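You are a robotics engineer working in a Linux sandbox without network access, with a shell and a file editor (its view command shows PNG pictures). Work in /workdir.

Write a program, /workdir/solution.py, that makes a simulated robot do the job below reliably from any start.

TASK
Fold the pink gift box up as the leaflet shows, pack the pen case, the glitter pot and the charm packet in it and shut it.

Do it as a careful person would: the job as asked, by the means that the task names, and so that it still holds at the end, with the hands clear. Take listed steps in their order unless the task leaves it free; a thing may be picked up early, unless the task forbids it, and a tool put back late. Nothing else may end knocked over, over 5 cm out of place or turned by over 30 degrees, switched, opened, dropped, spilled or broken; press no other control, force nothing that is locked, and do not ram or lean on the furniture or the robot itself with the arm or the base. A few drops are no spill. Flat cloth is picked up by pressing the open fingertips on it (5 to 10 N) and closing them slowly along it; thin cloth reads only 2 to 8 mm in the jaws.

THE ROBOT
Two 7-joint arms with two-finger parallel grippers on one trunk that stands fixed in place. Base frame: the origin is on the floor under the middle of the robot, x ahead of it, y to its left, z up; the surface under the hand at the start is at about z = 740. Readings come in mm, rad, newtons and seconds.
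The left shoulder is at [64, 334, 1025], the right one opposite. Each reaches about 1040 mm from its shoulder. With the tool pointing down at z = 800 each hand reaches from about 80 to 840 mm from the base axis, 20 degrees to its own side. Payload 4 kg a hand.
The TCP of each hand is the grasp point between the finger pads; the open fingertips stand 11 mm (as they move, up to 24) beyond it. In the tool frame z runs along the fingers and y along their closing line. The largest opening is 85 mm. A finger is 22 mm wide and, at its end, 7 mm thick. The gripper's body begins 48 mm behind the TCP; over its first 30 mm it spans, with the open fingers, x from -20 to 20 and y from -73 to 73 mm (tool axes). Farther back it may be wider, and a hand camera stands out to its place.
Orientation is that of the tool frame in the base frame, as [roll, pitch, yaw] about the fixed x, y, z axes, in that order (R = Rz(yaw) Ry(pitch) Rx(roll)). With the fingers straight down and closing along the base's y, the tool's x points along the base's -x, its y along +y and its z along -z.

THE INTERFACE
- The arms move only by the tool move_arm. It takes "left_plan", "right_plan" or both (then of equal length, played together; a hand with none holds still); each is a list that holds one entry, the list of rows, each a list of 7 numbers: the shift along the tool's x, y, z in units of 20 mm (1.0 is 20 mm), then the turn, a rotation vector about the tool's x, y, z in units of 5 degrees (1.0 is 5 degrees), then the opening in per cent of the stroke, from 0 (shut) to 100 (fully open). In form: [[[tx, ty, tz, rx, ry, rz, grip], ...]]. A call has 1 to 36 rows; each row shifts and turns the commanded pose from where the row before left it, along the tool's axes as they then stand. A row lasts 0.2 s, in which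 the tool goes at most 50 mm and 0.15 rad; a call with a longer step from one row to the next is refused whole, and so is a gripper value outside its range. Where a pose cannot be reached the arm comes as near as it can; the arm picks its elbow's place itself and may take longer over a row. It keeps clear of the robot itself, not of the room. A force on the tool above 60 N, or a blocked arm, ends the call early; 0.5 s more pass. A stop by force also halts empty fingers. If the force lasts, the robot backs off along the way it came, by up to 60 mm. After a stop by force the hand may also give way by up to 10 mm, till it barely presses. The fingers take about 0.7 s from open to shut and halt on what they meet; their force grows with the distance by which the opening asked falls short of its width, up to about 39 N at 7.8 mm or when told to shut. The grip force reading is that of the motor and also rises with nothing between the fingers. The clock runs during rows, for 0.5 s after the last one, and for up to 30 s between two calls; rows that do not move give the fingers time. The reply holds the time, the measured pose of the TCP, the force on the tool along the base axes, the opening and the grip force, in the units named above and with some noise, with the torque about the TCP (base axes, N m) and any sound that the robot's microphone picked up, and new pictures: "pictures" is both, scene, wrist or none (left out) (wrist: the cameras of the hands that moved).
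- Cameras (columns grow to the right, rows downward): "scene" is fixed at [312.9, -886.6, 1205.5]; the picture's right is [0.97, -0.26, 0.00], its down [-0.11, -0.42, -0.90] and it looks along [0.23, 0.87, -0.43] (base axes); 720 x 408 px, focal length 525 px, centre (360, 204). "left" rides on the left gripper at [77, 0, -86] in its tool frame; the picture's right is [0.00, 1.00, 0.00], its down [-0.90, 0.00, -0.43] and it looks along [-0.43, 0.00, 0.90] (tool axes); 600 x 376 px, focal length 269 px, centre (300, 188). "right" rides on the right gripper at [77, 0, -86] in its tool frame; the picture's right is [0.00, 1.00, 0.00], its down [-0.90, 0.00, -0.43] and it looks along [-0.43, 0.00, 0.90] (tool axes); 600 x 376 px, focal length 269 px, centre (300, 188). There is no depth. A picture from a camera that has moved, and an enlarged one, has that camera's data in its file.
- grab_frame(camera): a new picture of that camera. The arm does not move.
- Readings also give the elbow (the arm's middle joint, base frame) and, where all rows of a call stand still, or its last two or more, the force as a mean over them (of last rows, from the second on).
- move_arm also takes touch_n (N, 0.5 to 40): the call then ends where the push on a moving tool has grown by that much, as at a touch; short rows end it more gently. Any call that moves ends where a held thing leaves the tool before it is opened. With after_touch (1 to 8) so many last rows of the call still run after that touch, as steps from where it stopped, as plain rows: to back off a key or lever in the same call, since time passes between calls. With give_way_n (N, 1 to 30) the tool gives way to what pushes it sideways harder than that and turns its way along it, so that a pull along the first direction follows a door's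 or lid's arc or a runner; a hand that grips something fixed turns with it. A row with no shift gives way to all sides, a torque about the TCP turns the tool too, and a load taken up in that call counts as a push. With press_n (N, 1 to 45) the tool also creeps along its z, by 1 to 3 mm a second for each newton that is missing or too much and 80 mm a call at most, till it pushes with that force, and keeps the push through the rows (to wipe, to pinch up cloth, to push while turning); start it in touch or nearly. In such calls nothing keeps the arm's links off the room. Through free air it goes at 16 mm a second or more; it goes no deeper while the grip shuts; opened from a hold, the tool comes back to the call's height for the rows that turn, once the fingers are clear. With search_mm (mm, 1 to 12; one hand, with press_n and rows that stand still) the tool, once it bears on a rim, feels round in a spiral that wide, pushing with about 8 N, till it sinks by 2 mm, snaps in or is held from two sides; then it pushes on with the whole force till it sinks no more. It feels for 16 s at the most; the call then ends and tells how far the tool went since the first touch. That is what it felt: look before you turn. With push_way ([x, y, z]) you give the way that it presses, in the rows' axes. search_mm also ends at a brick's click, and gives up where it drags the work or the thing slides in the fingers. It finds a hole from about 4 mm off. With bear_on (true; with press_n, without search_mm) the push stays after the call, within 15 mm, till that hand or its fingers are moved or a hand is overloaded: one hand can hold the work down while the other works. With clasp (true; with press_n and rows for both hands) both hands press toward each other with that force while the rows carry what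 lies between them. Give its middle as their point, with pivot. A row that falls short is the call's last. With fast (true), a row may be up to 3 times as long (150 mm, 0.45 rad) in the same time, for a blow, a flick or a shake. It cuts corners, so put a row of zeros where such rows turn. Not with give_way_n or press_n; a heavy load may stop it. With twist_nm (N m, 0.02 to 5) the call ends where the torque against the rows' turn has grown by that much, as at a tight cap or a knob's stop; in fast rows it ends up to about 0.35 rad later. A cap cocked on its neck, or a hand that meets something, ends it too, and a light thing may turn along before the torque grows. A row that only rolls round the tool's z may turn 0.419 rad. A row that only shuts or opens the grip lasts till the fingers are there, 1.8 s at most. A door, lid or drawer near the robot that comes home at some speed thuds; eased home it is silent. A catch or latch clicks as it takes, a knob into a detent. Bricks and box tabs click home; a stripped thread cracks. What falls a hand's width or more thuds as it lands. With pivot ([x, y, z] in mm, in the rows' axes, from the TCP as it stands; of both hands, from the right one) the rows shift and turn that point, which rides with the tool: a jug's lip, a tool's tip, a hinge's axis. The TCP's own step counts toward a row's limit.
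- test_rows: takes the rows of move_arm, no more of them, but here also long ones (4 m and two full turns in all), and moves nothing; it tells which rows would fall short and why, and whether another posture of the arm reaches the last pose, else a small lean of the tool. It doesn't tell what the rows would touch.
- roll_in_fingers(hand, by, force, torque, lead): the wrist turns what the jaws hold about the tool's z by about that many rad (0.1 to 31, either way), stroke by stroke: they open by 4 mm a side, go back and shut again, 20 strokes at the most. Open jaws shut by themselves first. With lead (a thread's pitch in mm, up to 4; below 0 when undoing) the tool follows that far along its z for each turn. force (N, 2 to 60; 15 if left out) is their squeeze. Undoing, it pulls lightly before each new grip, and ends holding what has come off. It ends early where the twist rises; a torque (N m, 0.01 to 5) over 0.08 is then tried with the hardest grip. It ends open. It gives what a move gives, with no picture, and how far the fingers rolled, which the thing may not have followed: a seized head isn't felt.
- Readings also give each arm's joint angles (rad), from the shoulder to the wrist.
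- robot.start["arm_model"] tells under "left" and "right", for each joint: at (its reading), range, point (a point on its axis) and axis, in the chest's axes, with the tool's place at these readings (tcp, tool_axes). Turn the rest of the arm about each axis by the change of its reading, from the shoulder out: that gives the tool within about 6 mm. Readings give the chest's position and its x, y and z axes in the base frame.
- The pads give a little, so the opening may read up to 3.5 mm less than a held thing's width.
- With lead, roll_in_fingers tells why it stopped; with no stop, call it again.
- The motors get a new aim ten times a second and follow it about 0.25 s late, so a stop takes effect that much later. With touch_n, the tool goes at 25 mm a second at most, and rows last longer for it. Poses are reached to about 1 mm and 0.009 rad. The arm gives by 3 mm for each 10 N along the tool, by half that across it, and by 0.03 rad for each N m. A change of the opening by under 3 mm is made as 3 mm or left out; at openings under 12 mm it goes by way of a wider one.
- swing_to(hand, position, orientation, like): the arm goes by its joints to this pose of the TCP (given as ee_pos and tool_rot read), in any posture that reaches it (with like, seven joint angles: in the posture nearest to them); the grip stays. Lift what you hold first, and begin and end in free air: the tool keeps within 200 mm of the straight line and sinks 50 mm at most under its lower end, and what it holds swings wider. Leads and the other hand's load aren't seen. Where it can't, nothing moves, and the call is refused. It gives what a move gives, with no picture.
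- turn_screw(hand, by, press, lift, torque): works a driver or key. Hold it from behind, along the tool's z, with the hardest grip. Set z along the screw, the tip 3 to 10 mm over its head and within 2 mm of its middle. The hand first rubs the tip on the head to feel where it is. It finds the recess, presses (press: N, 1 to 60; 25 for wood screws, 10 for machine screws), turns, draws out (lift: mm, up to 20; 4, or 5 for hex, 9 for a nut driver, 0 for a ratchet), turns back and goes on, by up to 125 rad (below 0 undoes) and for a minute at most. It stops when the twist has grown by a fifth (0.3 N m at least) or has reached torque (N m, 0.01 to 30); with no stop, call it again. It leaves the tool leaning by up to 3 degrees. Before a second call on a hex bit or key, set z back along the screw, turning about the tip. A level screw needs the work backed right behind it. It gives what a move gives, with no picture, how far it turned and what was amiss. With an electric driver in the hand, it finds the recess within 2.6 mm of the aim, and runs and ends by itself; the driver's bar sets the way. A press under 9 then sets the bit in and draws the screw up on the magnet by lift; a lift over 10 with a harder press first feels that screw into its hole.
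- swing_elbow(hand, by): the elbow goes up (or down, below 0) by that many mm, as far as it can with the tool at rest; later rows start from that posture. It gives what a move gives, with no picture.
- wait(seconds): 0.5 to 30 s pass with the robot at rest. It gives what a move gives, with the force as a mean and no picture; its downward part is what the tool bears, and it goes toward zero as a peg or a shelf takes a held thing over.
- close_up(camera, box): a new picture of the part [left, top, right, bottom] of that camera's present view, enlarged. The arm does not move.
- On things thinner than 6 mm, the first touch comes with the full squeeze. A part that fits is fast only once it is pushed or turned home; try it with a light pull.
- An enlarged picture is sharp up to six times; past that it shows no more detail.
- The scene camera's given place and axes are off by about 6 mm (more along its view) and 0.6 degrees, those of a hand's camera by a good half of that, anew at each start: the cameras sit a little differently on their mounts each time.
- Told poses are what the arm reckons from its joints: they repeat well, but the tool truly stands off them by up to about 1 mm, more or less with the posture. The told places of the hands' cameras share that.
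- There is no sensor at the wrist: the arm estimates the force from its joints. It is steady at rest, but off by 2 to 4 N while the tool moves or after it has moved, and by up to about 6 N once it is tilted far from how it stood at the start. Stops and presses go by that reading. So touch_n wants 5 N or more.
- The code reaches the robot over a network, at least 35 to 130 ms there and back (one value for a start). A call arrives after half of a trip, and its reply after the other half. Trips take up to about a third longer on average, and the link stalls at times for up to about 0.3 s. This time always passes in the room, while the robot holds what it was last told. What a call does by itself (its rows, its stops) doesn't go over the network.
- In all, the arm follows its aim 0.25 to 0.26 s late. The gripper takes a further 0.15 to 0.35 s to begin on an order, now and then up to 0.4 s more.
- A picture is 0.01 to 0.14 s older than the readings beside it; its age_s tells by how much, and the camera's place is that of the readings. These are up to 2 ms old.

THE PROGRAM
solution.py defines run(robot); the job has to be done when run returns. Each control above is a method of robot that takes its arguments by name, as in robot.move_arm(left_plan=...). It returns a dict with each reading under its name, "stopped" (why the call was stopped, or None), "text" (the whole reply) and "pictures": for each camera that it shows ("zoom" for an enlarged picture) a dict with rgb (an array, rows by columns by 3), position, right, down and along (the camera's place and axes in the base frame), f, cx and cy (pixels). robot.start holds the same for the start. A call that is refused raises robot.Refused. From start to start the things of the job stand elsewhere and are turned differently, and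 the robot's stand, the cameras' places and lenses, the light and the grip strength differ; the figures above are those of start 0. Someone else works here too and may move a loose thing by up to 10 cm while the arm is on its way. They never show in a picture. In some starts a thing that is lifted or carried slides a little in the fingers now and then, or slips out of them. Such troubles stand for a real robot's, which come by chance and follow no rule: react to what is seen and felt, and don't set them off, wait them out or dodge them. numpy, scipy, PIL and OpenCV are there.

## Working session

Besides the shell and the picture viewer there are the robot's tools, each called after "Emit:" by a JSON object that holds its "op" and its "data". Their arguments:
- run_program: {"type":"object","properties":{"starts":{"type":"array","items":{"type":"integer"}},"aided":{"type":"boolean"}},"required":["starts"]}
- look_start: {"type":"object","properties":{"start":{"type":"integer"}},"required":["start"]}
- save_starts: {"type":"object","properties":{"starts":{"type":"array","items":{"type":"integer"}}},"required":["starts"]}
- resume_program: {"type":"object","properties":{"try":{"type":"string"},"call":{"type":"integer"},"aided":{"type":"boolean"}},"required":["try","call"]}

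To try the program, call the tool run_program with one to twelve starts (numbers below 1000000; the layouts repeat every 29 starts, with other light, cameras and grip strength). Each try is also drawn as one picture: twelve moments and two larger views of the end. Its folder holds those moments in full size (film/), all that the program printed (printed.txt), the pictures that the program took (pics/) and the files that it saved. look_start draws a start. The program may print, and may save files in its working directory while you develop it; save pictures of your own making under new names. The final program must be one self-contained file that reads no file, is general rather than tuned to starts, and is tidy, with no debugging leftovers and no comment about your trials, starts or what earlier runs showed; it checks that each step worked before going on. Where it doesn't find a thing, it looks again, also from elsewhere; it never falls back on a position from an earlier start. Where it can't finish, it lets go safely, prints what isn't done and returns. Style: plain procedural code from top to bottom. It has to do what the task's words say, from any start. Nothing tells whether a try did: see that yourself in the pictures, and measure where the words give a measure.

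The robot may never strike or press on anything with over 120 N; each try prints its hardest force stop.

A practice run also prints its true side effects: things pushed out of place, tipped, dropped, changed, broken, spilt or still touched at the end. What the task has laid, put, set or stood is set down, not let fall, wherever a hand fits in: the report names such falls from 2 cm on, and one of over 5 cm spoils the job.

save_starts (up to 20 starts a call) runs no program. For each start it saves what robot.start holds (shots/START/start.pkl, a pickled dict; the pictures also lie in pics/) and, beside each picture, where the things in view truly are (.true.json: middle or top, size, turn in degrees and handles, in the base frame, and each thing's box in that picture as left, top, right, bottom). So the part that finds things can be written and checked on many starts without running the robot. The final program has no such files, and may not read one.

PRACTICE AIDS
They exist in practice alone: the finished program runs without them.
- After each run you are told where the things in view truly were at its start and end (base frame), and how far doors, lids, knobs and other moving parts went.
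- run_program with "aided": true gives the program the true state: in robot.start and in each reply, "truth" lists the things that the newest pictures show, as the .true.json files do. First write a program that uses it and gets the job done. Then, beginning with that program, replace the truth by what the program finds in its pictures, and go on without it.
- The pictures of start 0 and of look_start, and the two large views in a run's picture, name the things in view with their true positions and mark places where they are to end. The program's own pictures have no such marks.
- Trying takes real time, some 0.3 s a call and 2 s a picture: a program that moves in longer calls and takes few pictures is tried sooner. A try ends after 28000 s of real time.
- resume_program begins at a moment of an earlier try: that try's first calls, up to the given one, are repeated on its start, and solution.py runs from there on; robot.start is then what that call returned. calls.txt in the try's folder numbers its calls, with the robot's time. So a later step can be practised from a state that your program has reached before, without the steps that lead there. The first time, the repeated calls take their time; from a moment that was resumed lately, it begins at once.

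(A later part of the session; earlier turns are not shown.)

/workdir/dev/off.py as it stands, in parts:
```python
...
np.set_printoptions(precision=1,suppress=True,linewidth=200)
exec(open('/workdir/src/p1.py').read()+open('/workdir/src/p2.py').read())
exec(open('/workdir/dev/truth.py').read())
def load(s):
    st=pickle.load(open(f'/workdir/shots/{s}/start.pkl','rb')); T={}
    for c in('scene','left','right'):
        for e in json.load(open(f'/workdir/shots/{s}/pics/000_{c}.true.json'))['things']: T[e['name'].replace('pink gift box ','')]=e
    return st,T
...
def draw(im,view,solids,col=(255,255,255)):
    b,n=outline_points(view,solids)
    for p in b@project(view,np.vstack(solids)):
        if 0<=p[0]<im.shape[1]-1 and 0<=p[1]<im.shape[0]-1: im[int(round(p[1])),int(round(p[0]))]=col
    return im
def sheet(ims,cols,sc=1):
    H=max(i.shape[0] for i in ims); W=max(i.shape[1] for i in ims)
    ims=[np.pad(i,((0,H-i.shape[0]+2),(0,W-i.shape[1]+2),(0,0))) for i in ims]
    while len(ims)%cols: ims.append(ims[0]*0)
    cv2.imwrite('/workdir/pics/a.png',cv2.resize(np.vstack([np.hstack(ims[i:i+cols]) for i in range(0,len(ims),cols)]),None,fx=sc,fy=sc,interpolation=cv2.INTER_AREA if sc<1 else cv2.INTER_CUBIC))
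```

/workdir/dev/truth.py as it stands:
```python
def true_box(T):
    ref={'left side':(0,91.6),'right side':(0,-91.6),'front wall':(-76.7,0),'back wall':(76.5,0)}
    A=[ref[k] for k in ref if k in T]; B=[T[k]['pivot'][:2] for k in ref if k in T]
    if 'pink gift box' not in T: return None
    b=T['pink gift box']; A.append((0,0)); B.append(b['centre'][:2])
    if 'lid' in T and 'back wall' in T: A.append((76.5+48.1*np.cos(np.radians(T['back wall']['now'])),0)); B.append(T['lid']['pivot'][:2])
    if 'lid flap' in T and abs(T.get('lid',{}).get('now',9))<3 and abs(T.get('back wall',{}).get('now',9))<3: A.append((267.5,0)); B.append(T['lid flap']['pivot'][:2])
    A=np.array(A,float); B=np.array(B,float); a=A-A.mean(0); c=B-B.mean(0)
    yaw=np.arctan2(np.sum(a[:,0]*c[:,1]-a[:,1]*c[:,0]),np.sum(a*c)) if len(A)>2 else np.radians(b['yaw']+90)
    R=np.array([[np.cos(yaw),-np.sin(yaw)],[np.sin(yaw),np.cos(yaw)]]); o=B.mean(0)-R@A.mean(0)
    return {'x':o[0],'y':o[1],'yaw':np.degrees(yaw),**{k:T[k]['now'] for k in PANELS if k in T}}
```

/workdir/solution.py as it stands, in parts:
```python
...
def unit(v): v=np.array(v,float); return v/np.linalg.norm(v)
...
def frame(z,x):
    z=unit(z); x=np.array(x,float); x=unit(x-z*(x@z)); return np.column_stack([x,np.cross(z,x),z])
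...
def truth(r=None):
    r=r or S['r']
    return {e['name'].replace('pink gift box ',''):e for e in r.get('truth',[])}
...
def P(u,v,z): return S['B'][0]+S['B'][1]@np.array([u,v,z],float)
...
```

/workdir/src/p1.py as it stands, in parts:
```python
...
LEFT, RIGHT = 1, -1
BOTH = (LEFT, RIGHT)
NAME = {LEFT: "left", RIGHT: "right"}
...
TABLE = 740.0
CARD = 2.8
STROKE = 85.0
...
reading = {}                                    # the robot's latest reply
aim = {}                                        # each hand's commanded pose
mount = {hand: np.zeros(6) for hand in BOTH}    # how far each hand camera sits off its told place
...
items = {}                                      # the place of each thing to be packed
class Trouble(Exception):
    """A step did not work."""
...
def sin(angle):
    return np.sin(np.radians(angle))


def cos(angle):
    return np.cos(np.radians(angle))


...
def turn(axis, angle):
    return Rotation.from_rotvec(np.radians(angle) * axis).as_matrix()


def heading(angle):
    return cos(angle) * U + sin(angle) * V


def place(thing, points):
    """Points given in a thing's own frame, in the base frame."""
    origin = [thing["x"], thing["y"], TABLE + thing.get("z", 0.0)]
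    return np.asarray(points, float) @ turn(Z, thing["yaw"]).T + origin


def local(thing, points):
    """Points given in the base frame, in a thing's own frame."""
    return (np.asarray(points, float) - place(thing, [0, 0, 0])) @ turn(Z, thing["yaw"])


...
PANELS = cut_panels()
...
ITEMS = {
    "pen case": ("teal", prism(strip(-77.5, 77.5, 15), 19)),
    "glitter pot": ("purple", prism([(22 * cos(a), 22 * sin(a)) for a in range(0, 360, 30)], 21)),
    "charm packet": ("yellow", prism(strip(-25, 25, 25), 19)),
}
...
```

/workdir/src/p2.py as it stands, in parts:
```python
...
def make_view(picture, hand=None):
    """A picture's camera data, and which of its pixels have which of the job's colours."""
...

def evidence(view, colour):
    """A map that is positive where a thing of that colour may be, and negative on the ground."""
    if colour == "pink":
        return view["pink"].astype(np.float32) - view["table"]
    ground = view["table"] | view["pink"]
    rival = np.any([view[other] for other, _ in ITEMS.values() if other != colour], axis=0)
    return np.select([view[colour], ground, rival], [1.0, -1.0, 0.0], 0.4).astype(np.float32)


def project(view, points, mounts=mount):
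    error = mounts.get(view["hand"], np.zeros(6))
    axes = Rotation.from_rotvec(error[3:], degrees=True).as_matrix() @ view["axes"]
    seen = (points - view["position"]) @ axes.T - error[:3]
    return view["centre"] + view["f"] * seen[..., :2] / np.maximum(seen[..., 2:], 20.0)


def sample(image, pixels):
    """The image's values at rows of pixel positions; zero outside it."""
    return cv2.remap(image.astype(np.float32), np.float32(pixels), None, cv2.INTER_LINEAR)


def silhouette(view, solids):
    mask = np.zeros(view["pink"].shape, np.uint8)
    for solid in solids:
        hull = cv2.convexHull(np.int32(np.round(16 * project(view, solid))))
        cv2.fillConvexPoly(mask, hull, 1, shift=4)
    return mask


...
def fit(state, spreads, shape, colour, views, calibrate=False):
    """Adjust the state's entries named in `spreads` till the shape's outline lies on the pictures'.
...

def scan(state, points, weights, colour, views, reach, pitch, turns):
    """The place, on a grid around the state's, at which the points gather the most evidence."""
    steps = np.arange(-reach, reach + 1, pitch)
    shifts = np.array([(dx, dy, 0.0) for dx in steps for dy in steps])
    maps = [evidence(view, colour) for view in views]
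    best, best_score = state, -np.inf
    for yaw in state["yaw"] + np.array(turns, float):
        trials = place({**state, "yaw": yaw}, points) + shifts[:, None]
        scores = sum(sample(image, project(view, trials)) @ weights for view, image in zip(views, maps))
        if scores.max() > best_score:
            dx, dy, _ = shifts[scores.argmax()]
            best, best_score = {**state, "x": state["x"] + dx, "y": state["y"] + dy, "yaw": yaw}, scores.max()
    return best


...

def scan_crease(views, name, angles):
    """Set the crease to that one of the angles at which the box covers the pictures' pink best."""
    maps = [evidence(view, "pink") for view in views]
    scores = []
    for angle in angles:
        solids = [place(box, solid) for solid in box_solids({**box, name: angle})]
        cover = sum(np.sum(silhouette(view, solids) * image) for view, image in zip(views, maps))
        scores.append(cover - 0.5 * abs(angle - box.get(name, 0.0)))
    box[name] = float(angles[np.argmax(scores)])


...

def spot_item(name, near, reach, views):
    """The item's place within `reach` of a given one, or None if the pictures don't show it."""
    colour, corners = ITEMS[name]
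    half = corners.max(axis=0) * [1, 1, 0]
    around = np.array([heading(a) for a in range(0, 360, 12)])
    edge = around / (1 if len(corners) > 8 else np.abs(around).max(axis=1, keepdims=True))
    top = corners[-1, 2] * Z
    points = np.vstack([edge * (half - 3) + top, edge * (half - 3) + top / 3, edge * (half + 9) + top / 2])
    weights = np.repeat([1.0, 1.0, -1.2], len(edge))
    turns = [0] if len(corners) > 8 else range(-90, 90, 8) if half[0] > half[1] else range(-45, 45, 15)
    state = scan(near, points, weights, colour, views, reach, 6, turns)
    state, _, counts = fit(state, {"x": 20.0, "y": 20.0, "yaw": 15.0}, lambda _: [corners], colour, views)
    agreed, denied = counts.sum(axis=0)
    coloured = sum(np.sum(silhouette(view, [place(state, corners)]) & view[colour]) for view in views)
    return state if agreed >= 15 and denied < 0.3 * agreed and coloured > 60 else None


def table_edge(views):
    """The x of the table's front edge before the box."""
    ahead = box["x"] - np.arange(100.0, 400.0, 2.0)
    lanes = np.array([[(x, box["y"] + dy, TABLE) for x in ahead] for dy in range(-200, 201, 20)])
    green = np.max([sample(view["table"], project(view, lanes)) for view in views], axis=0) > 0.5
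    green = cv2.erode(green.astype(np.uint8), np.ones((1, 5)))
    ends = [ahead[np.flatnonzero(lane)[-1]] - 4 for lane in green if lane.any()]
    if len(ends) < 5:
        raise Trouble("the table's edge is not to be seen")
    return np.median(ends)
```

View /workdir/pics/a.png

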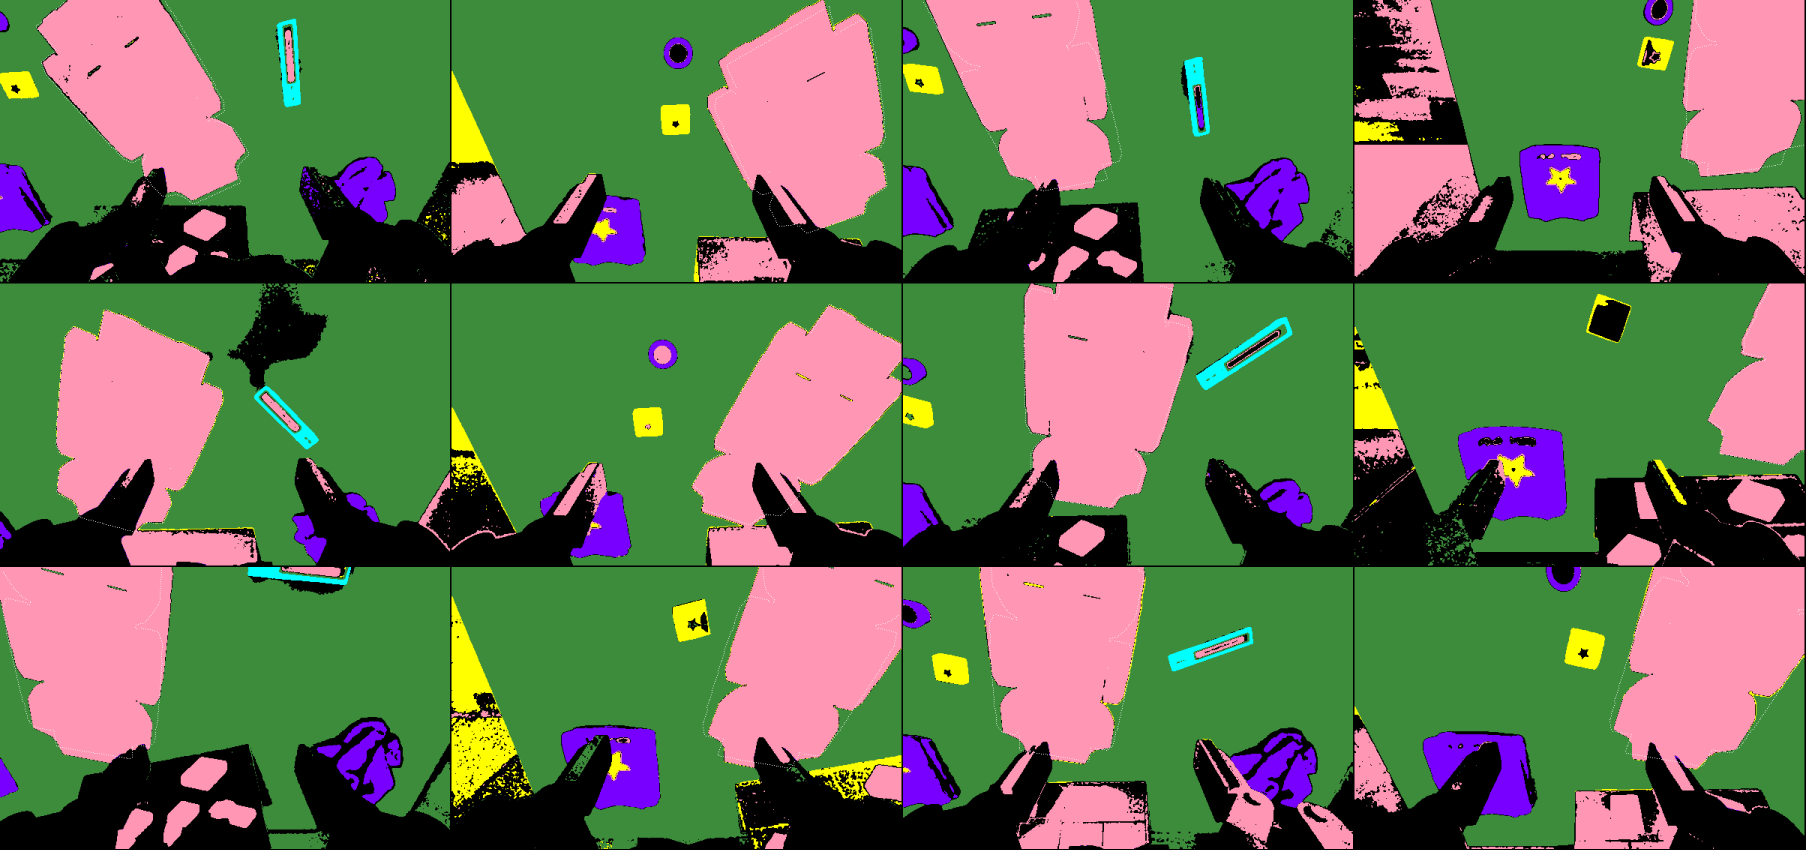

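```bash
cd /workdir && python3 - <<'E'
s=open('src/p2.py').read()
a=s.index('def evidence'); b=s.index('def project')
s=s[:a]+'''def evidence(view, colour):
    """A map that is positive where a thing of that colour may be, and negative on the ground.

    Labels and glare leave parts of the small things without colour, so those count a little."""
    if colour == "pink":
        return view["pink"].astype(np.float32) - view["table"]
    return np.select([view[colour], view["table"] | view["pink"]], [1.0, -1.0], 0.4).astype(np.float32)


'''+s[b:]
a=s.index('def scan(state'); b=s.index('def scan_crease')
s=s[:a]+'''def scan(state, layers, reach, pitch, turns):
    """The place, on a grid around the state's, at which the layers' points gather the most evidence.

    A layer is a view, a map of it and points in the thing's own frame."""
    steps = np.arange(-reach, reach + 1, pitch)
    shifts = np.array([[(dx, dy, 0.0)] for dx in steps for dy in steps])
    best, best_score = state, -np.inf
    for yaw in state["yaw"] + np.array(turns, float):
        scores = sum(sample(image, project(view, place({**state, "yaw": yaw}, points) + shifts)).mean(axis=1)
                     for view, image, points in layers)
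        if scores.max() > best_score:
            dx, dy, _ = shifts[scores.argmax(), 0]
            best, best_score = {**state, "x": state["x"] + dx, "y": state["y"] + dy, "yaw": yaw}, scores.max()
    return best


def scan_box(views, reach, turns):
    points = np.vstack([mix * solid[:len(solid) // 2] + (1 - mix) * solid.mean(axis=0)
                        for solid in box_solids(box) for mix in (0.4, 0.85)])
    box.update(scan(box, [(view, evidence(view, "pink"), points) for view in views], reach, 10, turns))


'''+s[b:]
a=s.index('def spot_item'); b=s.index('def table_edge')
s=s[:a]+'''def spot_item(name, near, reach, views):
    """The item's place within `reach` of a given one, or None if the pictures don't show it."""
    colour, corners = ITEMS[name]
    length, width, height = corners.max(axis=0)
    is_round = len(corners) > 8
    rim = np.array([heading(angle) for angle in range(0, 360, 15)])
    if not is_round:
        rim /= np.abs(rim).max(axis=1, keepdims=True)
    inside = np.vstack([rim * [length - 3, width - 3, 0] + share * height * Z for share in (0.4, 1.0)])
    around = rim * [length + 12, width + 12, 0] + height / 2 * Z
    layers = []
    for view in views:
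        rival = np.any([view[other] for other, _ in ITEMS.values() if other != colour], axis=0)
        layers.append((view, evidence(view, colour) - 1.4 * rival, inside))
        layers.append((view, 1.5 * (view["table"] | view["pink"]), around))
    turns = [0] if is_round else range(-90, 90, 8) if length > width else range(-45, 45, 15)
    state = scan(near, layers, reach, 6, turns)
    spreads = {"x": 20.0, "y": 20.0} if is_round else {"x": 20.0, "y": 20.0, "yaw": 15.0}
    state, _, counts = fit(state, spreads, lambda _: [corners], colour, views)
    agreed, denied = counts.sum(axis=0)
    coloured = sum(np.sum(silhouette(view, [place(state, corners)]) & view[colour]) for view in views)
    return state if agreed >= 15 and denied < 0.3 * agreed and coloured > 60 else None


'''+s[b:]
open('src/p2.py','w').write(s)
E
cat > src/p3.py <<'E'
# ---------------------------------------------------------------- moving

def tool(camera, way=U, lean=0.0):
    """Tool axes with the fingers down, the camera toward one side and the wrist leaning toward `way`."""
    z = -cos(lean) * Z - sin(lean) * unit(way)
    x = unit(camera - z * (camera @ z))
    return turn(Z, box["yaw"]) @ np.column_stack([x, np.cross(z, x), z])


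def outward(hand, lean=0.0):
    """Tool axes with the camera and the wrist on the hand's own side, clear of the other hand."""
    return tool(hand * V, hand * V, lean)


def tip(point, axes, x=0.0, y=0.0, width=0.0):
    """The pose that brings the place (x, y) of the fingers' end to a point of the box frame."""
    beyond = np.sqrt(57 ** 2 - (width / 2 - 6) ** 2) - 32.7
    return place(box, point) - axes @ [x, y, beyond], axes, width


def against(point, way, axes):
    """The pose in which the shut fingertips, going along `way`, have just reached the point."""
    along = np.abs(turn(Z, box["yaw"]) @ way @ axes)
    return tip(np.asarray(point) - way * (11 * along[0] + 7 * along[1]), axes)


def shifted(hand, shift=(0, 0, 0), width=None):
    """The hand's commanded pose, shifted along the box frame's axes."""
    position, axes, opening = aim[hand]
    return position + turn(Z, box["yaw"]) @ shift, axes, opening if width is None else width


def measured(hand):
    axes = Rotation.from_euler("xyz", reading[f"{NAME[hand]}_tool_rot"]).as_matrix()
    return np.array(reading[f"{NAME[hand]}_ee_pos"]), axes, aim[hand][2] if hand in aim else STROKE


def force(hand):
    """The force on the tool along the box frame's axes."""
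    return np.array(reading[f"{NAME[hand]}_contact_force"]) @ turn(Z, box["yaw"])


def opening(hand):
    return reading[f"{NAME[hand]}_gripper_width"]


def note(reply):
    clicks = reading.get("clicks", 0) + reply["text"].count("click")
    reading.update(reply, clicks=clicks)


def rows_to(hand, poses, step):
    """The rows that take the hand through the poses in straight lines."""
    rows = []
    for goal, goal_axes, width in poses:
        position, axes, _ = aim[hand]
        twist = Rotation.from_matrix(axes.T @ goal_axes).as_rotvec(degrees=True)
        count = int(np.ceil(max(np.linalg.norm(goal - position) / step, np.linalg.norm(twist) / 8, 1)))
        for _ in range(count):
            shift = axes.T @ (goal - position) / count
            rows.append([*(shift / 20).tolist(), *(twist / count / 5).tolist(), float(100 * width / STROKE)])
            axes = axes @ Rotation.from_rotvec(twist / count, degrees=True).as_matrix()
        aim[hand] = (goal, goal_axes, width)
    return rows


def move_hands(paths, step=40, still=0, **options):
    """Take each hand through its poses, at most `step` a row, and rest for `still` rows."""
    plans = {hand: rows_to(hand, poses, step) for hand, poses in paths.items()}
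    length = max(len(rows) for rows in plans.values()) + still
    for rows in plans.values():
        rows += [[0.0] * 6 + rows[-1][6:]] * (length - len(rows))
    for first in range(0, length, 36):
        parts = {f"{NAME[hand]}_plan": [rows[first:first + 36]] for hand, rows in plans.items()}
        note(robot.move_arm(**parts, pictures="none", **options))
        if reading["stopped"] or "out of reach" in reading["text"]:
            aim.update({hand: measured(hand) for hand in plans})
            raise Trouble(f"a move ended early: {reading['stopped'] or 'out of reach'}")


def move(hand, poses, **options):
    move_hands({hand: poses}, **options)


def wait(seconds):
    note(robot.wait(seconds=seconds))


def arm_tool(hand, joints):
    """The TCP's position and the tool's axes at these joint angles."""
    model = robot.start["arm_model"][NAME[hand]]
    position, axes = np.array(model["tcp"]), np.array(model["tool_axes"]).T
    bends = Rotation.from_rotvec(np.array(model["axis"]) * (joints - model["at"])[:, None]).as_matrix()
    for bend, point in zip(bends[::-1], model["point"][::-1]):
        position, axes = point + bend @ (position - point), bend @ axes
    chest = np.array(robot.start["chest axes"]).T
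    return robot.start["chest position"] + chest @ position, chest @ axes


def posture(hand, pose):
    """Joint angles for the pose, elbow up and away from the limits, and how badly they serve."""
    low, high = np.array(robot.start["arm_model"][NAME[hand]]["range"]).T

    def misfit(joints):
        position, axes = arm_tool(hand, joints)
        twist = Rotation.from_matrix(axes @ pose[1].T).as_rotvec()
        strain = ((2 * joints - low - high) / (high - low)) ** 6
        return np.r_[(position - pose[0]) / 10, 30 * twist, 0.3 * joints[2], 0.3 * strain]

    best = min((least_squares(misfit, [0.6, 0.4, 0, 1.5, 0, 1.2, roll], bounds=(low, high), max_nfev=40)
                for roll in (-2, 2)), key=lambda result: result.cost)
    return best.x, best.cost


def rise(hand, height=130):
    """Draw the hand straight up till its fingertips are that high over the table."""
    lift = TABLE + height + 24 - aim[hand][0][2]
    if lift > 5:
        move(hand, [shifted(hand, lift * Z)])


def travel(hand, pose):
    """Swing the hand through free air to a pose high over the table."""
    rise(hand)
    if abs(pose[2] - aim[hand][2]) > 1:
        move(hand, [shifted(hand, width=pose[2])])
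    try:
        note(robot.swing_to(hand=NAME[hand], position=pose[0].tolist(), like=posture(hand, pose)[0].tolist(),
                            orientation=Rotation.from_matrix(pose[1]).as_euler("xyz").tolist()))
    except robot.Refused as refusal:
        raise Trouble(f"the {NAME[hand]} arm has no way there: {refusal}")
    aim[hand] = pose
    if reading["stopped"]:
        aim[hand] = measured(hand)
        raise Trouble(f"a swing ended early: {reading['stopped']}")


def take_views(hands):
    return [make_view(robot.grab_frame(camera=NAME[hand])["pictures"][NAME[hand]], hand) for hand in hands]


def go_to_look(hands, u):
    """Bring the hands high over their own sides of the box, their cameras on the place u along it."""
    square = turn(Z, -box["yaw"])
    for hand in hands:
        rise(hand)
    for hand in sorted(hands, key=lambda hand: hand * (aim[hand][0][1] - box["y"])):
        travel(hand, tip(u * U + square @ [0, hand * 110, 260], square @ outward(hand, 15)))


def look(hands, u, loose=None):
    """Find the box's place and creases anew; `loose` gives angles to try for creases just worked on.

    Tells how far the box lies from where it was thought to be."""
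    before = dict(box)
    for further in (0, -70, 70):
        go_to_look(hands, u + further)
        views = take_views(hands)
        for moved in (False, True):
            if moved:
                scan_box(views, 120, range(-40, 41, 4))
            for name, angles in (loose or {}).items():
                scan_crease(views, name, angles)
            if fit_box(views):
                return np.linalg.norm(local(before, place(box, [100, 0, 0])) - [100, 0, 0])
        box.clear()
        box.update(before)
    raise Trouble("the box is not to be made out")


def hold(hand, point, axes, push, u):
    """Press the shut fingertips on a point of the box with that force, then look with the other hand."""
    point = np.array(point, float)
    travel(hand, against(point * [1, 1, 0] + 130 * Z, -Z, axes))
    move(hand, [against(point + 6 * Z, -Z, axes)], still=2, touch_n=10)
    rest = force(hand)
    move(hand, [against(point - 9 * Z, -Z, axes)], step=3, still=2)
    for share in (0.7, 1.0, 1.0):
        correction = 0.5 * (force(hand) - rest - share * push * Z)
        move(hand, [shifted(hand, np.clip(correction, -10, 10))], step=4, still=2)
    if look([-hand], u) > 15:
        raise Trouble("the box has been moved")


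def let_go(hand):
    """Take a holding hand's force off along the way it was put on, and lift the hand."""
    position, axes, width = aim[hand]
    move(hand, [(measured(hand)[0] + 6 * Z, axes, width)], step=8)
    rise(hand)


E
cat > src/p4.py <<'E'
# ---------------------------------------------------------------- finding things and setting them out

def go_over(hand, x, y, height, camera):
    """Bring a hand over a place given in the base frame, its camera toward that heading."""
    travel(hand, tip(local(box, [x, y, TABLE + height]), tool(heading(camera - box["yaw"]))))


def survey():
    """Find the blank, and from its outline in several pictures how the hand cameras really sit."""
    pictures = robot.start["pictures"]
    first = [make_view(pictures["scene"])] + [make_view(pictures[NAME[hand]], hand) for hand in BOTH]
    scan_box(first, 260, np.arange(-72, 73, 6) - box["yaw"])
    for _ in range(3):
        go_to_look(BOTH, 60)
        views = take_views(BOTH)
        scan_box(views, 150, range(-40, 41, 4))
        for hand in BOTH:
            go_over(hand, box["x"] - 30, box["y"] + hand * 190, 260, 0)
        views += take_views(BOTH)
        if fit_box(views, calibrate=True):
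            return views
    raise Trouble("the flat box is not to be found")


def find_item(name, views=()):
    """Note the item's place, from the given pictures or else from new ones around the box."""
    near = items.get(name, {"x": box["x"], "y": box["y"], "yaw": 0.0})
    found = spot_item(name, near, 450, views) if views else None
    side = LEFT if near["y"] > box["y"] else RIGHT
    for hand in (side, -side):
        for x, y, camera in ((400, 280, 0), (520, 250, 0), (470, 260, -60), (330, 330, 20), (480, 380, -30)):
            if not found:
                go_over(hand, x, box["y"] + hand * y, 250, hand * camera)
                here = {"x": x, "y": box["y"] + hand * y, "yaw": 0.0}
                found = spot_item(name, here, 330, take_views([hand]))
    if not found:
        raise Trouble(f"the {name} is not to be found")
    items[name] = found


def room(point, but=None):
    """How far a point of the base frame lies beside the nearest item."""
    return min(np.linalg.norm(np.maximum(np.abs(local(state, point)) - ITEMS[name][1].max(axis=0), 0)[:2])
               for name, state in items.items() if name != but)


def clear_lane():
    """The y nearest to the box's at which the fingers have room on both sides of the blank."""
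    sides = np.concatenate([place(state, ITEMS[name][1])[:, 1] for name, state in items.items()])
    low = max(sides[sides < box["y"]], default=-np.inf) + 195
    high = min(sides[sides > box["y"]], default=np.inf) - 195
    return np.clip(box["y"], low, high) if low < high else (low + high) / 2


def carry_poses(hand, x, y):
    """The hand's poses while it takes the box along to (x, y) and turns it square to the robot."""
    position, axes, width = aim[hand]
    count = int(np.hypot(x - box["x"], y - box["y"]) / 8 + abs(box["yaw"]) / 2) + 2
    stages = np.linspace([box["x"], box["y"], box["yaw"]], [x, y, 0.0], count + 1)[1:]
    return [(place({"x": sx, "y": sy, "yaw": yaw}, local(box, position)), turn(Z, yaw - box["yaw"]) @ axes, width)
            for sx, sy, yaw in stages]


def lies_at(x, y):
    return abs(box["x"] - x) < 8 and abs(box["y"] - y) < 12 and abs(box["yaw"]) < 4


def slide_blank(x, y):
    """Take the flat blank lightly by its side edges and slide it to (x, y), square to the robot."""
    if lies_at(x, y):
        return True
    u = max(range(-50, 51, 10), key=lambda u: min(50, *(room(place(box, [u, s * 158, 0])) for s in BOTH)) + u / 20)
    for hand in BOTH:
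        travel(hand, tip([u, hand * 156, 150], tool(U)))
    if not fit_box(take_views(BOTH)):
        raise Trouble("the blank has been moved")
    move_hands({hand: [tip([u, hand * 156, 50], tool(U))] for hand in BOTH})
    move_hands({hand: [tip([u, hand * 156, 6], tool(U))] for hand in BOTH}, touch_n=10)
    move_hands({hand: [tip([u, hand * v, -1], tool(U)) for v in (156, 144)] for hand in BOTH}, step=4, still=1)
    move_hands({hand: carry_poses(hand, x, y) for hand in BOTH}, still=1)
    box.update(x=x, y=y, yaw=0.0)
    move_hands({hand: [shifted(hand, hand * 10 * V), shifted(hand, [0, hand * 10, 30])] for hand in BOTH}, step=8)
    look(BOTH, 60)
    return lies_at(x, y)


def slide_tray(x, y):
    """Take the box by its finished front wall and slide it to (x, y), square to the robot."""
    if lies_at(x, y):
        return True
    hand = -near_hand()
    axes = outward(hand)
    travel(hand, tip([-73, 0, 130], axes, width=40))
    move(hand, [tip([-73, 0, 25], axes, width=40)], touch_n=10)
    move(hand, [shifted(hand, width=0)], still=3)
    move(hand, carry_poses(hand, x, y), still=1)
    move(hand, [shifted(hand, width=40)], still=3)
    box.update(x=x, y=y, yaw=0.0)
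    look(BOTH, 100)
    return lies_at(x, y)


# ---------------------------------------------------------------- folding

def near_hand():
    """The hand on whose side the box lies: it has the reach for the far end, the other for the near end."""
    return LEFT if box["y"] > 0 else RIGHT


def finger_at(crease, way, axes, out, up):
    """The pose with the fingers' side facing a crease, `out` from it along `way`, and their end `up` high."""
    return against(crease + out * way + (up + 7 * abs(axes[2, 1])) * Z, -way, axes)


def bite(hand, crease, way, length, axes):
    """Push the fingertips on a flat panel's edge hard enough to lift it by friction; gives the overlap."""
    move(hand, [finger_at(crease, way, axes, length + 6, 60)])
    move(hand, [finger_at(crease, way, axes, length + 6, 8)], still=2, touch_n=10)
    rest, depth = force(hand), 7.0
    move(hand, [finger_at(crease, way, axes, out, -1.5) for out in (length + 6, length - depth)], step=4, still=2)
    for _ in range(4):
        felt = force(hand) - rest
        missing = 15 - (felt @ way - 0.4 * max(felt[2], 0))
        if missing < 2:
            break
        depth += np.clip(0.6 * missing, 2, 5)
        move(hand, [finger_at(crease, way, axes, length - depth, -1.5)], step=3, still=2)
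    return depth


def bend_up(hand, name, along, length, axes, top, dwell):
    """Lift a panel by its edge, bend it to `top` and keep it there, so that the crease takes a set."""
    _, point, way, _ = PANELS[name]
    crease = np.array([*point, 0.0]) + along

    def swept(radius, angle, beside=0.0):
        return finger_at(crease, way, axes, radius * cos(angle) + beside * sin(angle),
                         radius * sin(angle) + beside * (1 - cos(angle)))

    if box.get(name, 0.0) < 20:
        depth = bite(hand, crease, way, length, axes)
        move(hand, [swept(length - depth, angle) for angle in np.linspace(0, 45, 13)], step=10)
        move(hand, [finger_at(crease, way, axes, length + 4, up) for up in (0.7 * (length - depth), 1)], step=8)
    else:
        move(hand, [finger_at(crease, way, axes, length + 6, up) for up in (60, 1)], step=20)
    move(hand, [swept(length - 10, angle) for angle in np.linspace(2, 90, 16)], step=6)
    over = [swept(length - 10, angle, CARD / 2) for angle in np.linspace(92, top, 2 + int((top - 92) / 9))]
    move(hand, over, step=12)
    wait(dwell)
    move(hand, over[::-1] + [finger_at(crease, way, axes, 28, up) for up in (length - 5, 70)], step=15)


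def bend_ear(hand, end, top):
    """Sweep the front (-1) or back (+1) ear of the hand's upright side inward."""
    def swept(angle, radius=40, up=14):
        return tip([end * (73.2 + radius * cos(angle)), hand * (91.6 - radius * sin(angle)), up], outward(hand))

    move(hand, [swept(-75, 48, 74), swept(-75, 48)])
    move(hand, [swept(angle) for angle in np.linspace(-60, top, 16)], step=15)
    wait(7)
    move(hand, [swept(angle) for angle in np.linspace(top - 15, 45, 6)] + [swept(45, up=74)], step=20)


def fold_side(hand):
    """Stand one side up and turn its two ears in, while the other hand holds the base."""
    side, front_ear, back_ear = (f"{NAME[hand]} {part}" for part in ("side", "front ear", "back ear"))
    ears = {front_ear: np.arange(-60, 96, 5), back_ear: np.arange(-60, 96, 5)}
    hold(-hand, [0, -hand * 25, CARD], outward(-hand, 20), 38, 0)
    if box.get(side, 0.0) < 75:
        travel(hand, tip([0, hand * 150, 130], outward(hand)))
        bend_up(hand, "%s side" % NAME[hand], 0 * U, 48, outward(hand), 175, 12)
        box.update({side: 88.0, front_ear: -40.0, back_ear: -40.0})
        look([hand], 0, {side: np.arange(0, 111, 4), **ears})
    if box[side] >= 75:
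        travel(hand, tip([0, hand * 150, 130], outward(hand)))
        for name, end, top in ((front_ear, -1, 142), (back_ear, 1, 138)):
            if box[name] < 60:
                bend_ear(hand, end, top)
                box[name] = 92.0
    go_to_look([hand], 0)
    let_go(-hand)
    look(BOTH, 0, ears)
    return box[side] >= 75 and box[front_ear] >= 60 and box[back_ear] >= 60


def raise_front(hand, v):
    """Lift the front wall by the inner wall's edge till it stands and the inner wall points inward."""
    crease, axes = np.array([-128, v, 0.0]), tool(U)
    travel(hand, tip([-170, v, 130], axes))
    depth = bite(hand, crease, -U, 49, axes)
    lifting = [(49 - depth + (depth - 4) * (angle / 65) ** 2, angle) for angle in np.linspace(0, 65, 18)]
    move(hand, [finger_at(crease, -U, axes, radius * cos(angle), radius * sin(angle))
                for radius, angle in lifting], step=10)
    standing = [(np.interp(angle, [33, 60], [79, 77]), angle) for angle in np.linspace(33, 116, 21)]
    move(hand, [against([-76.7 - radius * cos(angle), v, 1.4 + radius * sin(angle)], U, axes)
                for radius, angle in standing], step=12)


def roll_inner_wall(hand, v):
    """Roll the inner wall down with one open finger, then pinch both walls so that the tabs pass."""
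    facing = np.array([sin(156), 0, cos(156)])
    move(hand, [against([-45, v, 68.7], facing, tool(heading(hand * angle))) for angle in np.linspace(0, 90, 13)])
    axes = outward(hand)

    def inner_pad(u, up, width):
        return tip([u, v, up], axes, y=hand * width / 2, width=width)

    move(hand, [inner_pad(-45, 71.2, width) for width in (10, 25, 40, 55, 70)], still=2)
    rolling = [inner_pad(-69.7 + radius * sin(angle) + 1.4 * cos(angle), 48.5 - radius * cos(angle) + 1.4 * sin(angle),
                         width) for angle, radius, width in np.linspace([90, 30, 70], [35, 41, 48], 9)]
    move(hand, [inner_pad(-42, 60, 70)] + rolling, step=15, still=2)
    for u, up, width in ((-50, 12, 36), (-54, 11, 26)):
        move(hand, [inner_pad(u, up, width)], step=3, still=2)
    for u, width in ((-69, 18), (-71, 10), (-73, 0)):
        move(hand, [(tip([u, v, 11], axes, width=15)[0], axes, width)], step=3, still=3)
    move(hand, [shifted(hand, -6 * Z)], step=2, still=2)
    for width in (12, 34):
        move(hand, [shifted(hand, width=width)], still=4)
    move(hand, [shifted(hand, 70 * Z)], step=10)


def press_tabs(hand, v):
    """Press on the front wall's top to drive the tabs into their slots."""
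    axes = outward(hand)
    move(hand, [tip([-73, v, 75], axes), tip([-73, v, 60], axes)], still=3)
    rest = force(hand)
    for up in (48, 44, 40, 36, 32):
        move(hand, [tip([-73, v, up], axes)], step=3, still=2)
        if force(hand)[2] - rest[2] > 30:
            break
    wait(3)
    move(hand, [tip([-73, v, 75], axes)], step=15)


def fold_front():
    """Stand the front wall up and roll the inner wall over the ears till both tabs click home."""
    hand = -near_hand()
    hold(-hand, [35, -hand * 35, CARD], outward(-hand, 25), 38, -40)
    reading["clicks"] = 0
    raise_front(hand, hand * 10)
    roll_inner_wall(hand, hand * 10)
    for v in (10, 50, -30):
        if reading["clicks"] < 2:
            press_tabs(hand, hand * v)
    box.update({"front wall": 90.0, "wall top": 90.0, "inner wall": 90.0})
    go_to_look([hand], 0)
    let_go(-hand)
    look(BOTH, 0)
    return reading["clicks"] >= 2


def set_crease(hand, name, along, length, axes, hover, top, dwell, least):
    """Bend a panel of the held lid, further each time, till it rests at the `least` angle or more."""
    for _ in range(3):
        if box.get(name, 0.0) >= least:
            break
        if box.get(name, 0.0) > 20:
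            top = min(top + 1.6 * (least + 3 - box[name]), 176)
        travel(hand, tip(hover, axes))
        move(hand, [tip([along[0] or 325, hover[1], 70], axes)])
        bend_up(hand, name, along, length, axes, top, dwell)
        move(hand, [shifted(hand, (hover[1] - local(box, aim[hand][0])[1]) * V), tip(hover, axes)])
        box[name] = least + 4.0
        look([hand], 170, {name: np.arange(0, 111, 3)})
    return box[name] >= least


def fold_lid_panels(hand):
    """Crease the hand's wing of the lid; the near hand then creases the flap, but leaves it springy."""
    hold(-hand, [190, -hand * 25, CARD], outward(-hand, 20), 40, 170)
    done = set_crease(hand, f"{NAME[hand]} lid wing", 210 * U, 40.3, outward(hand), [210, hand * 145, 130], 156, 10, 86)
    if hand == box["near"]:
        axes = tool(U, hand * V, 10)
        done &= set_crease(hand, "lid flap", hand * 20 * V, 39.5, axes, [260, hand * 170, 130], 100, 5, 50)
    let_go(-hand)
    look(BOTH, 130)
    return done


def raise_lid():
    """Break the back wall's crease by lifting the lid by a wing, then push the lid upright from behind."""
    hand = box["near"]
    hold(-hand, [-25, -hand * 30, CARD], outward(-hand, 20), 25, 120)

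    def on_wing(angle, width):
        slope = 0.84 * angle
        point = [76.5 + 48 * cos(angle) + 70 * cos(slope) - 32 * sin(slope), hand * 86.7,
                 1.4 + 48 * sin(angle) + 70 * sin(slope) + 32 * cos(slope)]
        return place(box, point), tool(U, U, 15 - slope), width

    if box.get("back wall", 0.0) < 15:
        travel(hand, tip([200, hand * 86.7, 130], tool(U, U, 15), width=45))
        move(hand, [(place(box, [210, hand * 86.7, 100]), aim[hand][1], 45), on_wing(0, 45)], still=1)
        move(hand, [on_wing(0, 0)], still=3)
        move(hand, [on_wing(angle, 0) for angle in np.linspace(3, 70, 18)], step=15)
        wait(4)
        move(hand, [on_wing(70, 45)], still=3)
        move(hand, [(aim[hand][0] - 70 * aim[hand][1][:, 2], aim[hand][1], 45)])
        move(hand, [(place(box, [100, hand * 170, 230]), tool(U, hand * V, 10), 0)])
        box["back wall"] = 23.0
        look([hand], 150, {"back wall": np.arange(0, 70, 2)})
    if box["back wall"] >= 15:
        push_lid_up(hand, 98)
        wait(8)
        move(hand, [behind_lid(hand, angle) for angle in np.linspace(90, 34, 7)], step=30)
        move(hand, [shifted(hand, [15, hand * 150, 0]), tip([240, hand * 180, 200], aim[hand][1])])
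        box["back wall"] = 44.0
    go_to_look([hand], 100)
    let_go(-hand)
    look(BOTH, 80, {"back wall": np.arange(0, 100, 2)})
    return box["back wall"] >= 30


def behind_lid(hand, angle):
    """The pose in which the fingers' side bears on the far edge of the lid when it stands at that angle."""
    return tip([76.5 + 190 * cos(angle), 0, max(190 * sin(angle) - 25, 10)], tool(U, hand * V, 10), x=-11)


def push_lid_up(hand, top):
    """Bring the fingers in from the side behind the lid's far edge and push the lid up to that angle."""
    start = box["back wall"] - 12
    position, axes, _ = behind_lid(hand, start)
    behind = local(box, position) + 15 * U
    travel(hand, tip([240, hand * 180, 200], axes))
    move(hand, [(place(box, behind + hand * v * V), axes, 0) for v in (170, 0)])
    move(hand, [behind_lid(hand, angle) for angle in np.linspace(start, top, 2 + int((top - start) / 6))], step=25)


E
cat > src/p5.py <<'E'
def attempt(what, step, *arguments):
    """Do a step, and do it again from a fresh look until its own check passes."""
    for _ in range(3):
        try:
            if step(*arguments):
                return
            print(f"{what}: not right yet")
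        except Trouble as trouble:
            print(f"{what}: {trouble}")
            clear_hands()
            look(BOTH, 60)
    raise Trouble(f"could not {what}")


def clear_hands():
    for hand in BOTH:
        let_go(hand)


def run(the_robot):
    global robot
    robot = the_robot
    note(robot.start)
    aim.update({hand: measured(hand) for hand in BOTH})
    try:
        views = survey()
        edge = table_edge(views)
        for name in ITEMS:
            find_item(name, views[2:])
        attempt("set the blank square", slide_blank, edge + 200, clear_lane())
        for hand in (RIGHT, LEFT):
            attempt(f"fold the {NAME[hand]} side and its ears", fold_side, hand)
        attempt("fold the front wall", fold_front)
        attempt("draw the box nearer", slide_tray, np.clip(415, edge + 80, edge + 200), box["y"])
        box["near"] = near_hand()
        for hand in (-box["near"], box["near"]):
            attempt("crease the lid's wings and flap", fold_lid_panels, hand)
        attempt("raise the back wall and the lid", raise_lid)
    except Trouble as trouble:
        print(f"Not done: {trouble}")
        clear_hands()
E
cat > dev/hooks.py <<'E'

# ======== dev hooks
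import pickle as _pk, time as _tm
np.set_printoptions(precision=1,suppress=True,linewidth=200)
_T={}; _N=[0]; _K={}
def _truth(r):
    for e in r.get('truth',[]) or []: _T[e['name'].replace('pink gift box ','')]=e
_note=note
def note(reply):
    _truth(reply); _note(reply)
    for l in reply['text'].split('\n'):
        if l.startswith('heard') or 'reach' in l or 'short' in l: print('   TEXT',l[:200])
def take_views(hands):
    out=[]
    for hand in hands:
        r=robot.grab_frame(camera=NAME[hand]); _truth(r); out.append(make_view(r['pictures'][NAME[hand]],hand)); out[-1]['pic']=r['pictures'][NAME[hand]]
    return out
def _save(kind,views,**k):
    _N[0]+=1
    _pk.dump(dict(kind=kind,pics=[({**v['pic'],'rgb':cv2.imencode('.png',v['pic']['rgb'])[1]},v['hand']) for v in views if 'pic' in v],box=dict(box),mount={h:m.copy() for h,m in mount.items()},T=dict(_T),**k),open(f'v{_N[0]:03d}.pkl','wb'))
_short=lambda k:''.join(w[0] for w in k.split()).upper() if ' ' in k else k
_fit_box=fit_box
def fit_box(views,calibrate=False):
    _save('box',views,calibrate=calibrate); ok=_fit_box(views,calibrate); tb=true_box(_T) if _T else None
    s=f"  v{_N[0]} t={reading['t']:.0f} n={len(views)} {'ok' if ok else 'BAD'} ({box['x']:.0f},{box['y']:.0f},{box['yaw']:.1f})"
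    if tb:
        s+=' err '+str(np.array([box[k]-tb[k] for k in('x','y','yaw')]))
    for k in PANELS:
        now=(box.get(k,0),tb.get(k,0) if tb else 0)
        if max(abs(np.array(now)-_K.get(k,(0,0))))>2.5: s+=f" {_short(k)}={now[0]:.0f}"+(f"/{now[1]:.0f}" if tb else ''); _K[k]=now
    print(s)
    if calibrate: print('   mount',mount[1].round(2).tolist(),mount[-1].round(2).tolist())
    return ok
_spot=spot_item
def spot_item(name,near,reach,views):
    _save('item',views,name=name,near=near,reach=reach); r=_spot(name,near,reach,views)
    s=f"  v{_N[0]} {name} "+(f"({r['x']:.0f},{r['y']:.0f},{r['yaw']:.0f})" if r else 'NONE')
    if r and name in _T: t=_T[name]; s+=f" err {r['x']-t['centre'][0]:.1f} {r['y']-t['centre'][1]:.1f} {(r['yaw']-t['yaw']+45)%90-45:.1f} z={t['centre'][2]:.0f} tilt={t['tilt']}"
    print(s); return r
def _wrap(n,show=False):
    f=globals()[n]
    def g(*a,**k):
        r=f(*a,**k)
        if show: print(f'   {n} ->',np.round(r,1))
        else: print(f"   {n} done t={reading['t']:.0f}",_angles())
        return r
    globals()[n]=g
_A={}
def _angles():
    ch={_short(k):e['now'] for k,e in _T.items() if 'now' in e and abs(e['now']-_A.get(_short(k),0))>2}; _A.update(ch); return ch
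for n in('bite','table_edge','clear_lane'): _wrap(n,True)
for n in('raise_front','roll_inner_wall','press_tabs','push_lid_up'): _wrap(n)
_attempt=attempt
def attempt(what,step,*a):
    print('==',what,[round(float(x)) if not isinstance(x,str) else x for x in a]); _attempt(what,step,*a)
E
cat > dev/mk.sh <<'E'
cd /workdir; cat src/p[1-9].py > final.py
if [ "$1" = final ]; then cp final.py solution.py; else cat final.py dev/truth.py dev/hooks.py $@ > solution.py; fi
python3 -c "import ast;ast.parse(open('solution.py').read())"
E
cat > dev/t.py <<'E'
exec(open('/workdir/dev/off.py').read())
for s in range(15):
    st,T=load(s); tb=true_box(T); P=st['pictures']
    vs=[make_view(P['left'],1),make_view(P['right'],-1),make_view(P['scene'])]
    box.clear(); box.update(x=480.,y=0.,yaw=0.); t=time.time()
    for h in BOTH: mount[h]=np.zeros(6)
    scan_box(vs,260,range(-72,73,6)); t1=time.time()-t
    e=np.array([box[k]-tb[k] for k in('x','y','yaw')]); t=time.time()
    ok=fit_box(vs[:2],True); e2=np.array([box[k]-tb[k] for k in('x','y','yaw')])
    o=[]
    for n in ITEMS:
        r=spot_item(n,{'x':box['x'],'y':box['y'],'yaw':0},450,vs[:2]); o.append(r and np.array([r['x']-T[n]['centre'][0],r['y']-T[n]['centre'][1],(r['yaw']-T[n]['yaw']+45)%90-45]).round().astype(int).tolist())
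    print(s,e,ok,e2,o,round(time.time()-t,1))
E
python3 dev/t.py
```

```text
0 [ 7.  -5.   2.5] False [ 7.  -5.   2.5] [[3, 2, 0], [1, 0, -22], [2, -1, 0]] 6.9
1 [ 5.6 -1.  -0.2] False [ 5.6 -1.  -0.2] [None, [2, 3, -2], [2, 2, 0]] 6.9
2 [ 3.1 16.4 -0. ] False [ 3.1 16.4 -0. ] [[0, 4, 1], None, None] 7.2
3 [ 10.8 -10.1  -0.2] False [ 10.8 -10.1  -0.2] [[2, 2, 1], None, [4, -3, 1]] 7.2
4 [-1.7 11.   1.3] False [-1.7 11.   1.3] [None, [-2, 5, 12], [-1, 5, 0]] 7.4
5 [ 1.8 -4.1 -0.1] False [ 1.8 -4.1 -0.1] [[2, 0, 0], None, None] 7.5
6 [-3.6  6.  -0.4] False [-3.6  6.  -0.4] [[-2, 2, 0], [0, 1, 28], [0, 2, 4]] 7.5
7 [8.  1.1 0.8] True [1.5 1.3 0.1] [None, [3, 3, 24], [2, 3, 0]] 7.4
8 [ 1.  -1.4  1.3] False [ 1.  -1.4  1.3] [[1, 2, 0], None, None] 7.1
9 [ 9.5 10.4  0.4] False [ 9.5 10.4  0.4] [None, None, None] 7.0
10 [ 9.9 11.6 -3.4] False [ 9.9 11.6 -3.4] [[0, 3, 0], None, [0, -1, 2]] 6.6
11 [ 6.   0.2 -1.2] False [ 6.   0.2 -1.2] [[0, 7, 0], None, [3, -3, 0]] 6.8
12 [ 1.   2.3 -1.8] False [ 1.   2.3 -1.8] [[-4, 2, 1], None, None] 6.5
13 [ -2.9 -10.9   1.4] False [ -2.9 -10.9   1.4] [None, None, [-4, 5, 0]] 6.5
14 [-0.6  4.9 -1.7] False [-0.6  4.9 -1.7] [None, None, [-1, -3, 0]] 6.7
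```

```bash
cd /workdir && cat > dev/t.py <<'E'
exec(open('/workdir/dev/off.py').read())
ims=[]
for s in (0,2,12):
    st,T=load(s); tb=true_box(T); P=st['pictures']
    vs=[make_view(P['left'],1),make_view(P['right'],-1)]
    box.clear(); box.update(tb)
    state,m,c=fit(box,{'x':20,'y':20,'yaw':10},box_solids,'pink',vs,True); mount.update(m); box.update(state)
    print(s,np.array([box[k]-tb[k] for k in('x','y','yaw')]),m,c.tolist())
    for v,k in zip(vs,('left','right')):
        so=[place(box,x) for x in box_solids(box)]
        im=P[k]['rgb'][...,::-1].copy(); im=draw(im,v,so,(0,0,0)); p=project(v,place(box,[60,0,0])); 
        ims.append(cv2.getRectSubPix(im,(300,300),(float(np.clip(p[0],150,450)),150.)))
sheet(ims,3,2)
E
python3 dev/t.py
```

```text
0 [-2.5 -0.9  0.2] {1: array([-1.4, -0.7,  3.3, -0.4,  0. , -0.1]), -1: array([ 1.4, -1.3,  1.1, -0.1,  0. ,  0.2])} [[200, 65], [154, 15]]
2 [-4.5  0.2  0.4] {1: array([-2.6, -1.5, -2.7,  0.1,  0.4, -0.2]), -1: array([ 2.6,  0.5,  4.9, -0.3,  0.4,  0.3])} [[29, 216], [100, 143]]
12 [3.  3.6 0. ] {1: array([-1.5,  1.6,  0.6,  0.4, -0. ,  0.1]), -1: array([ 1.4, -1.1, -1.6, -0. , -0.2,  0. ])} [[85, 136], [17, 125]]
```

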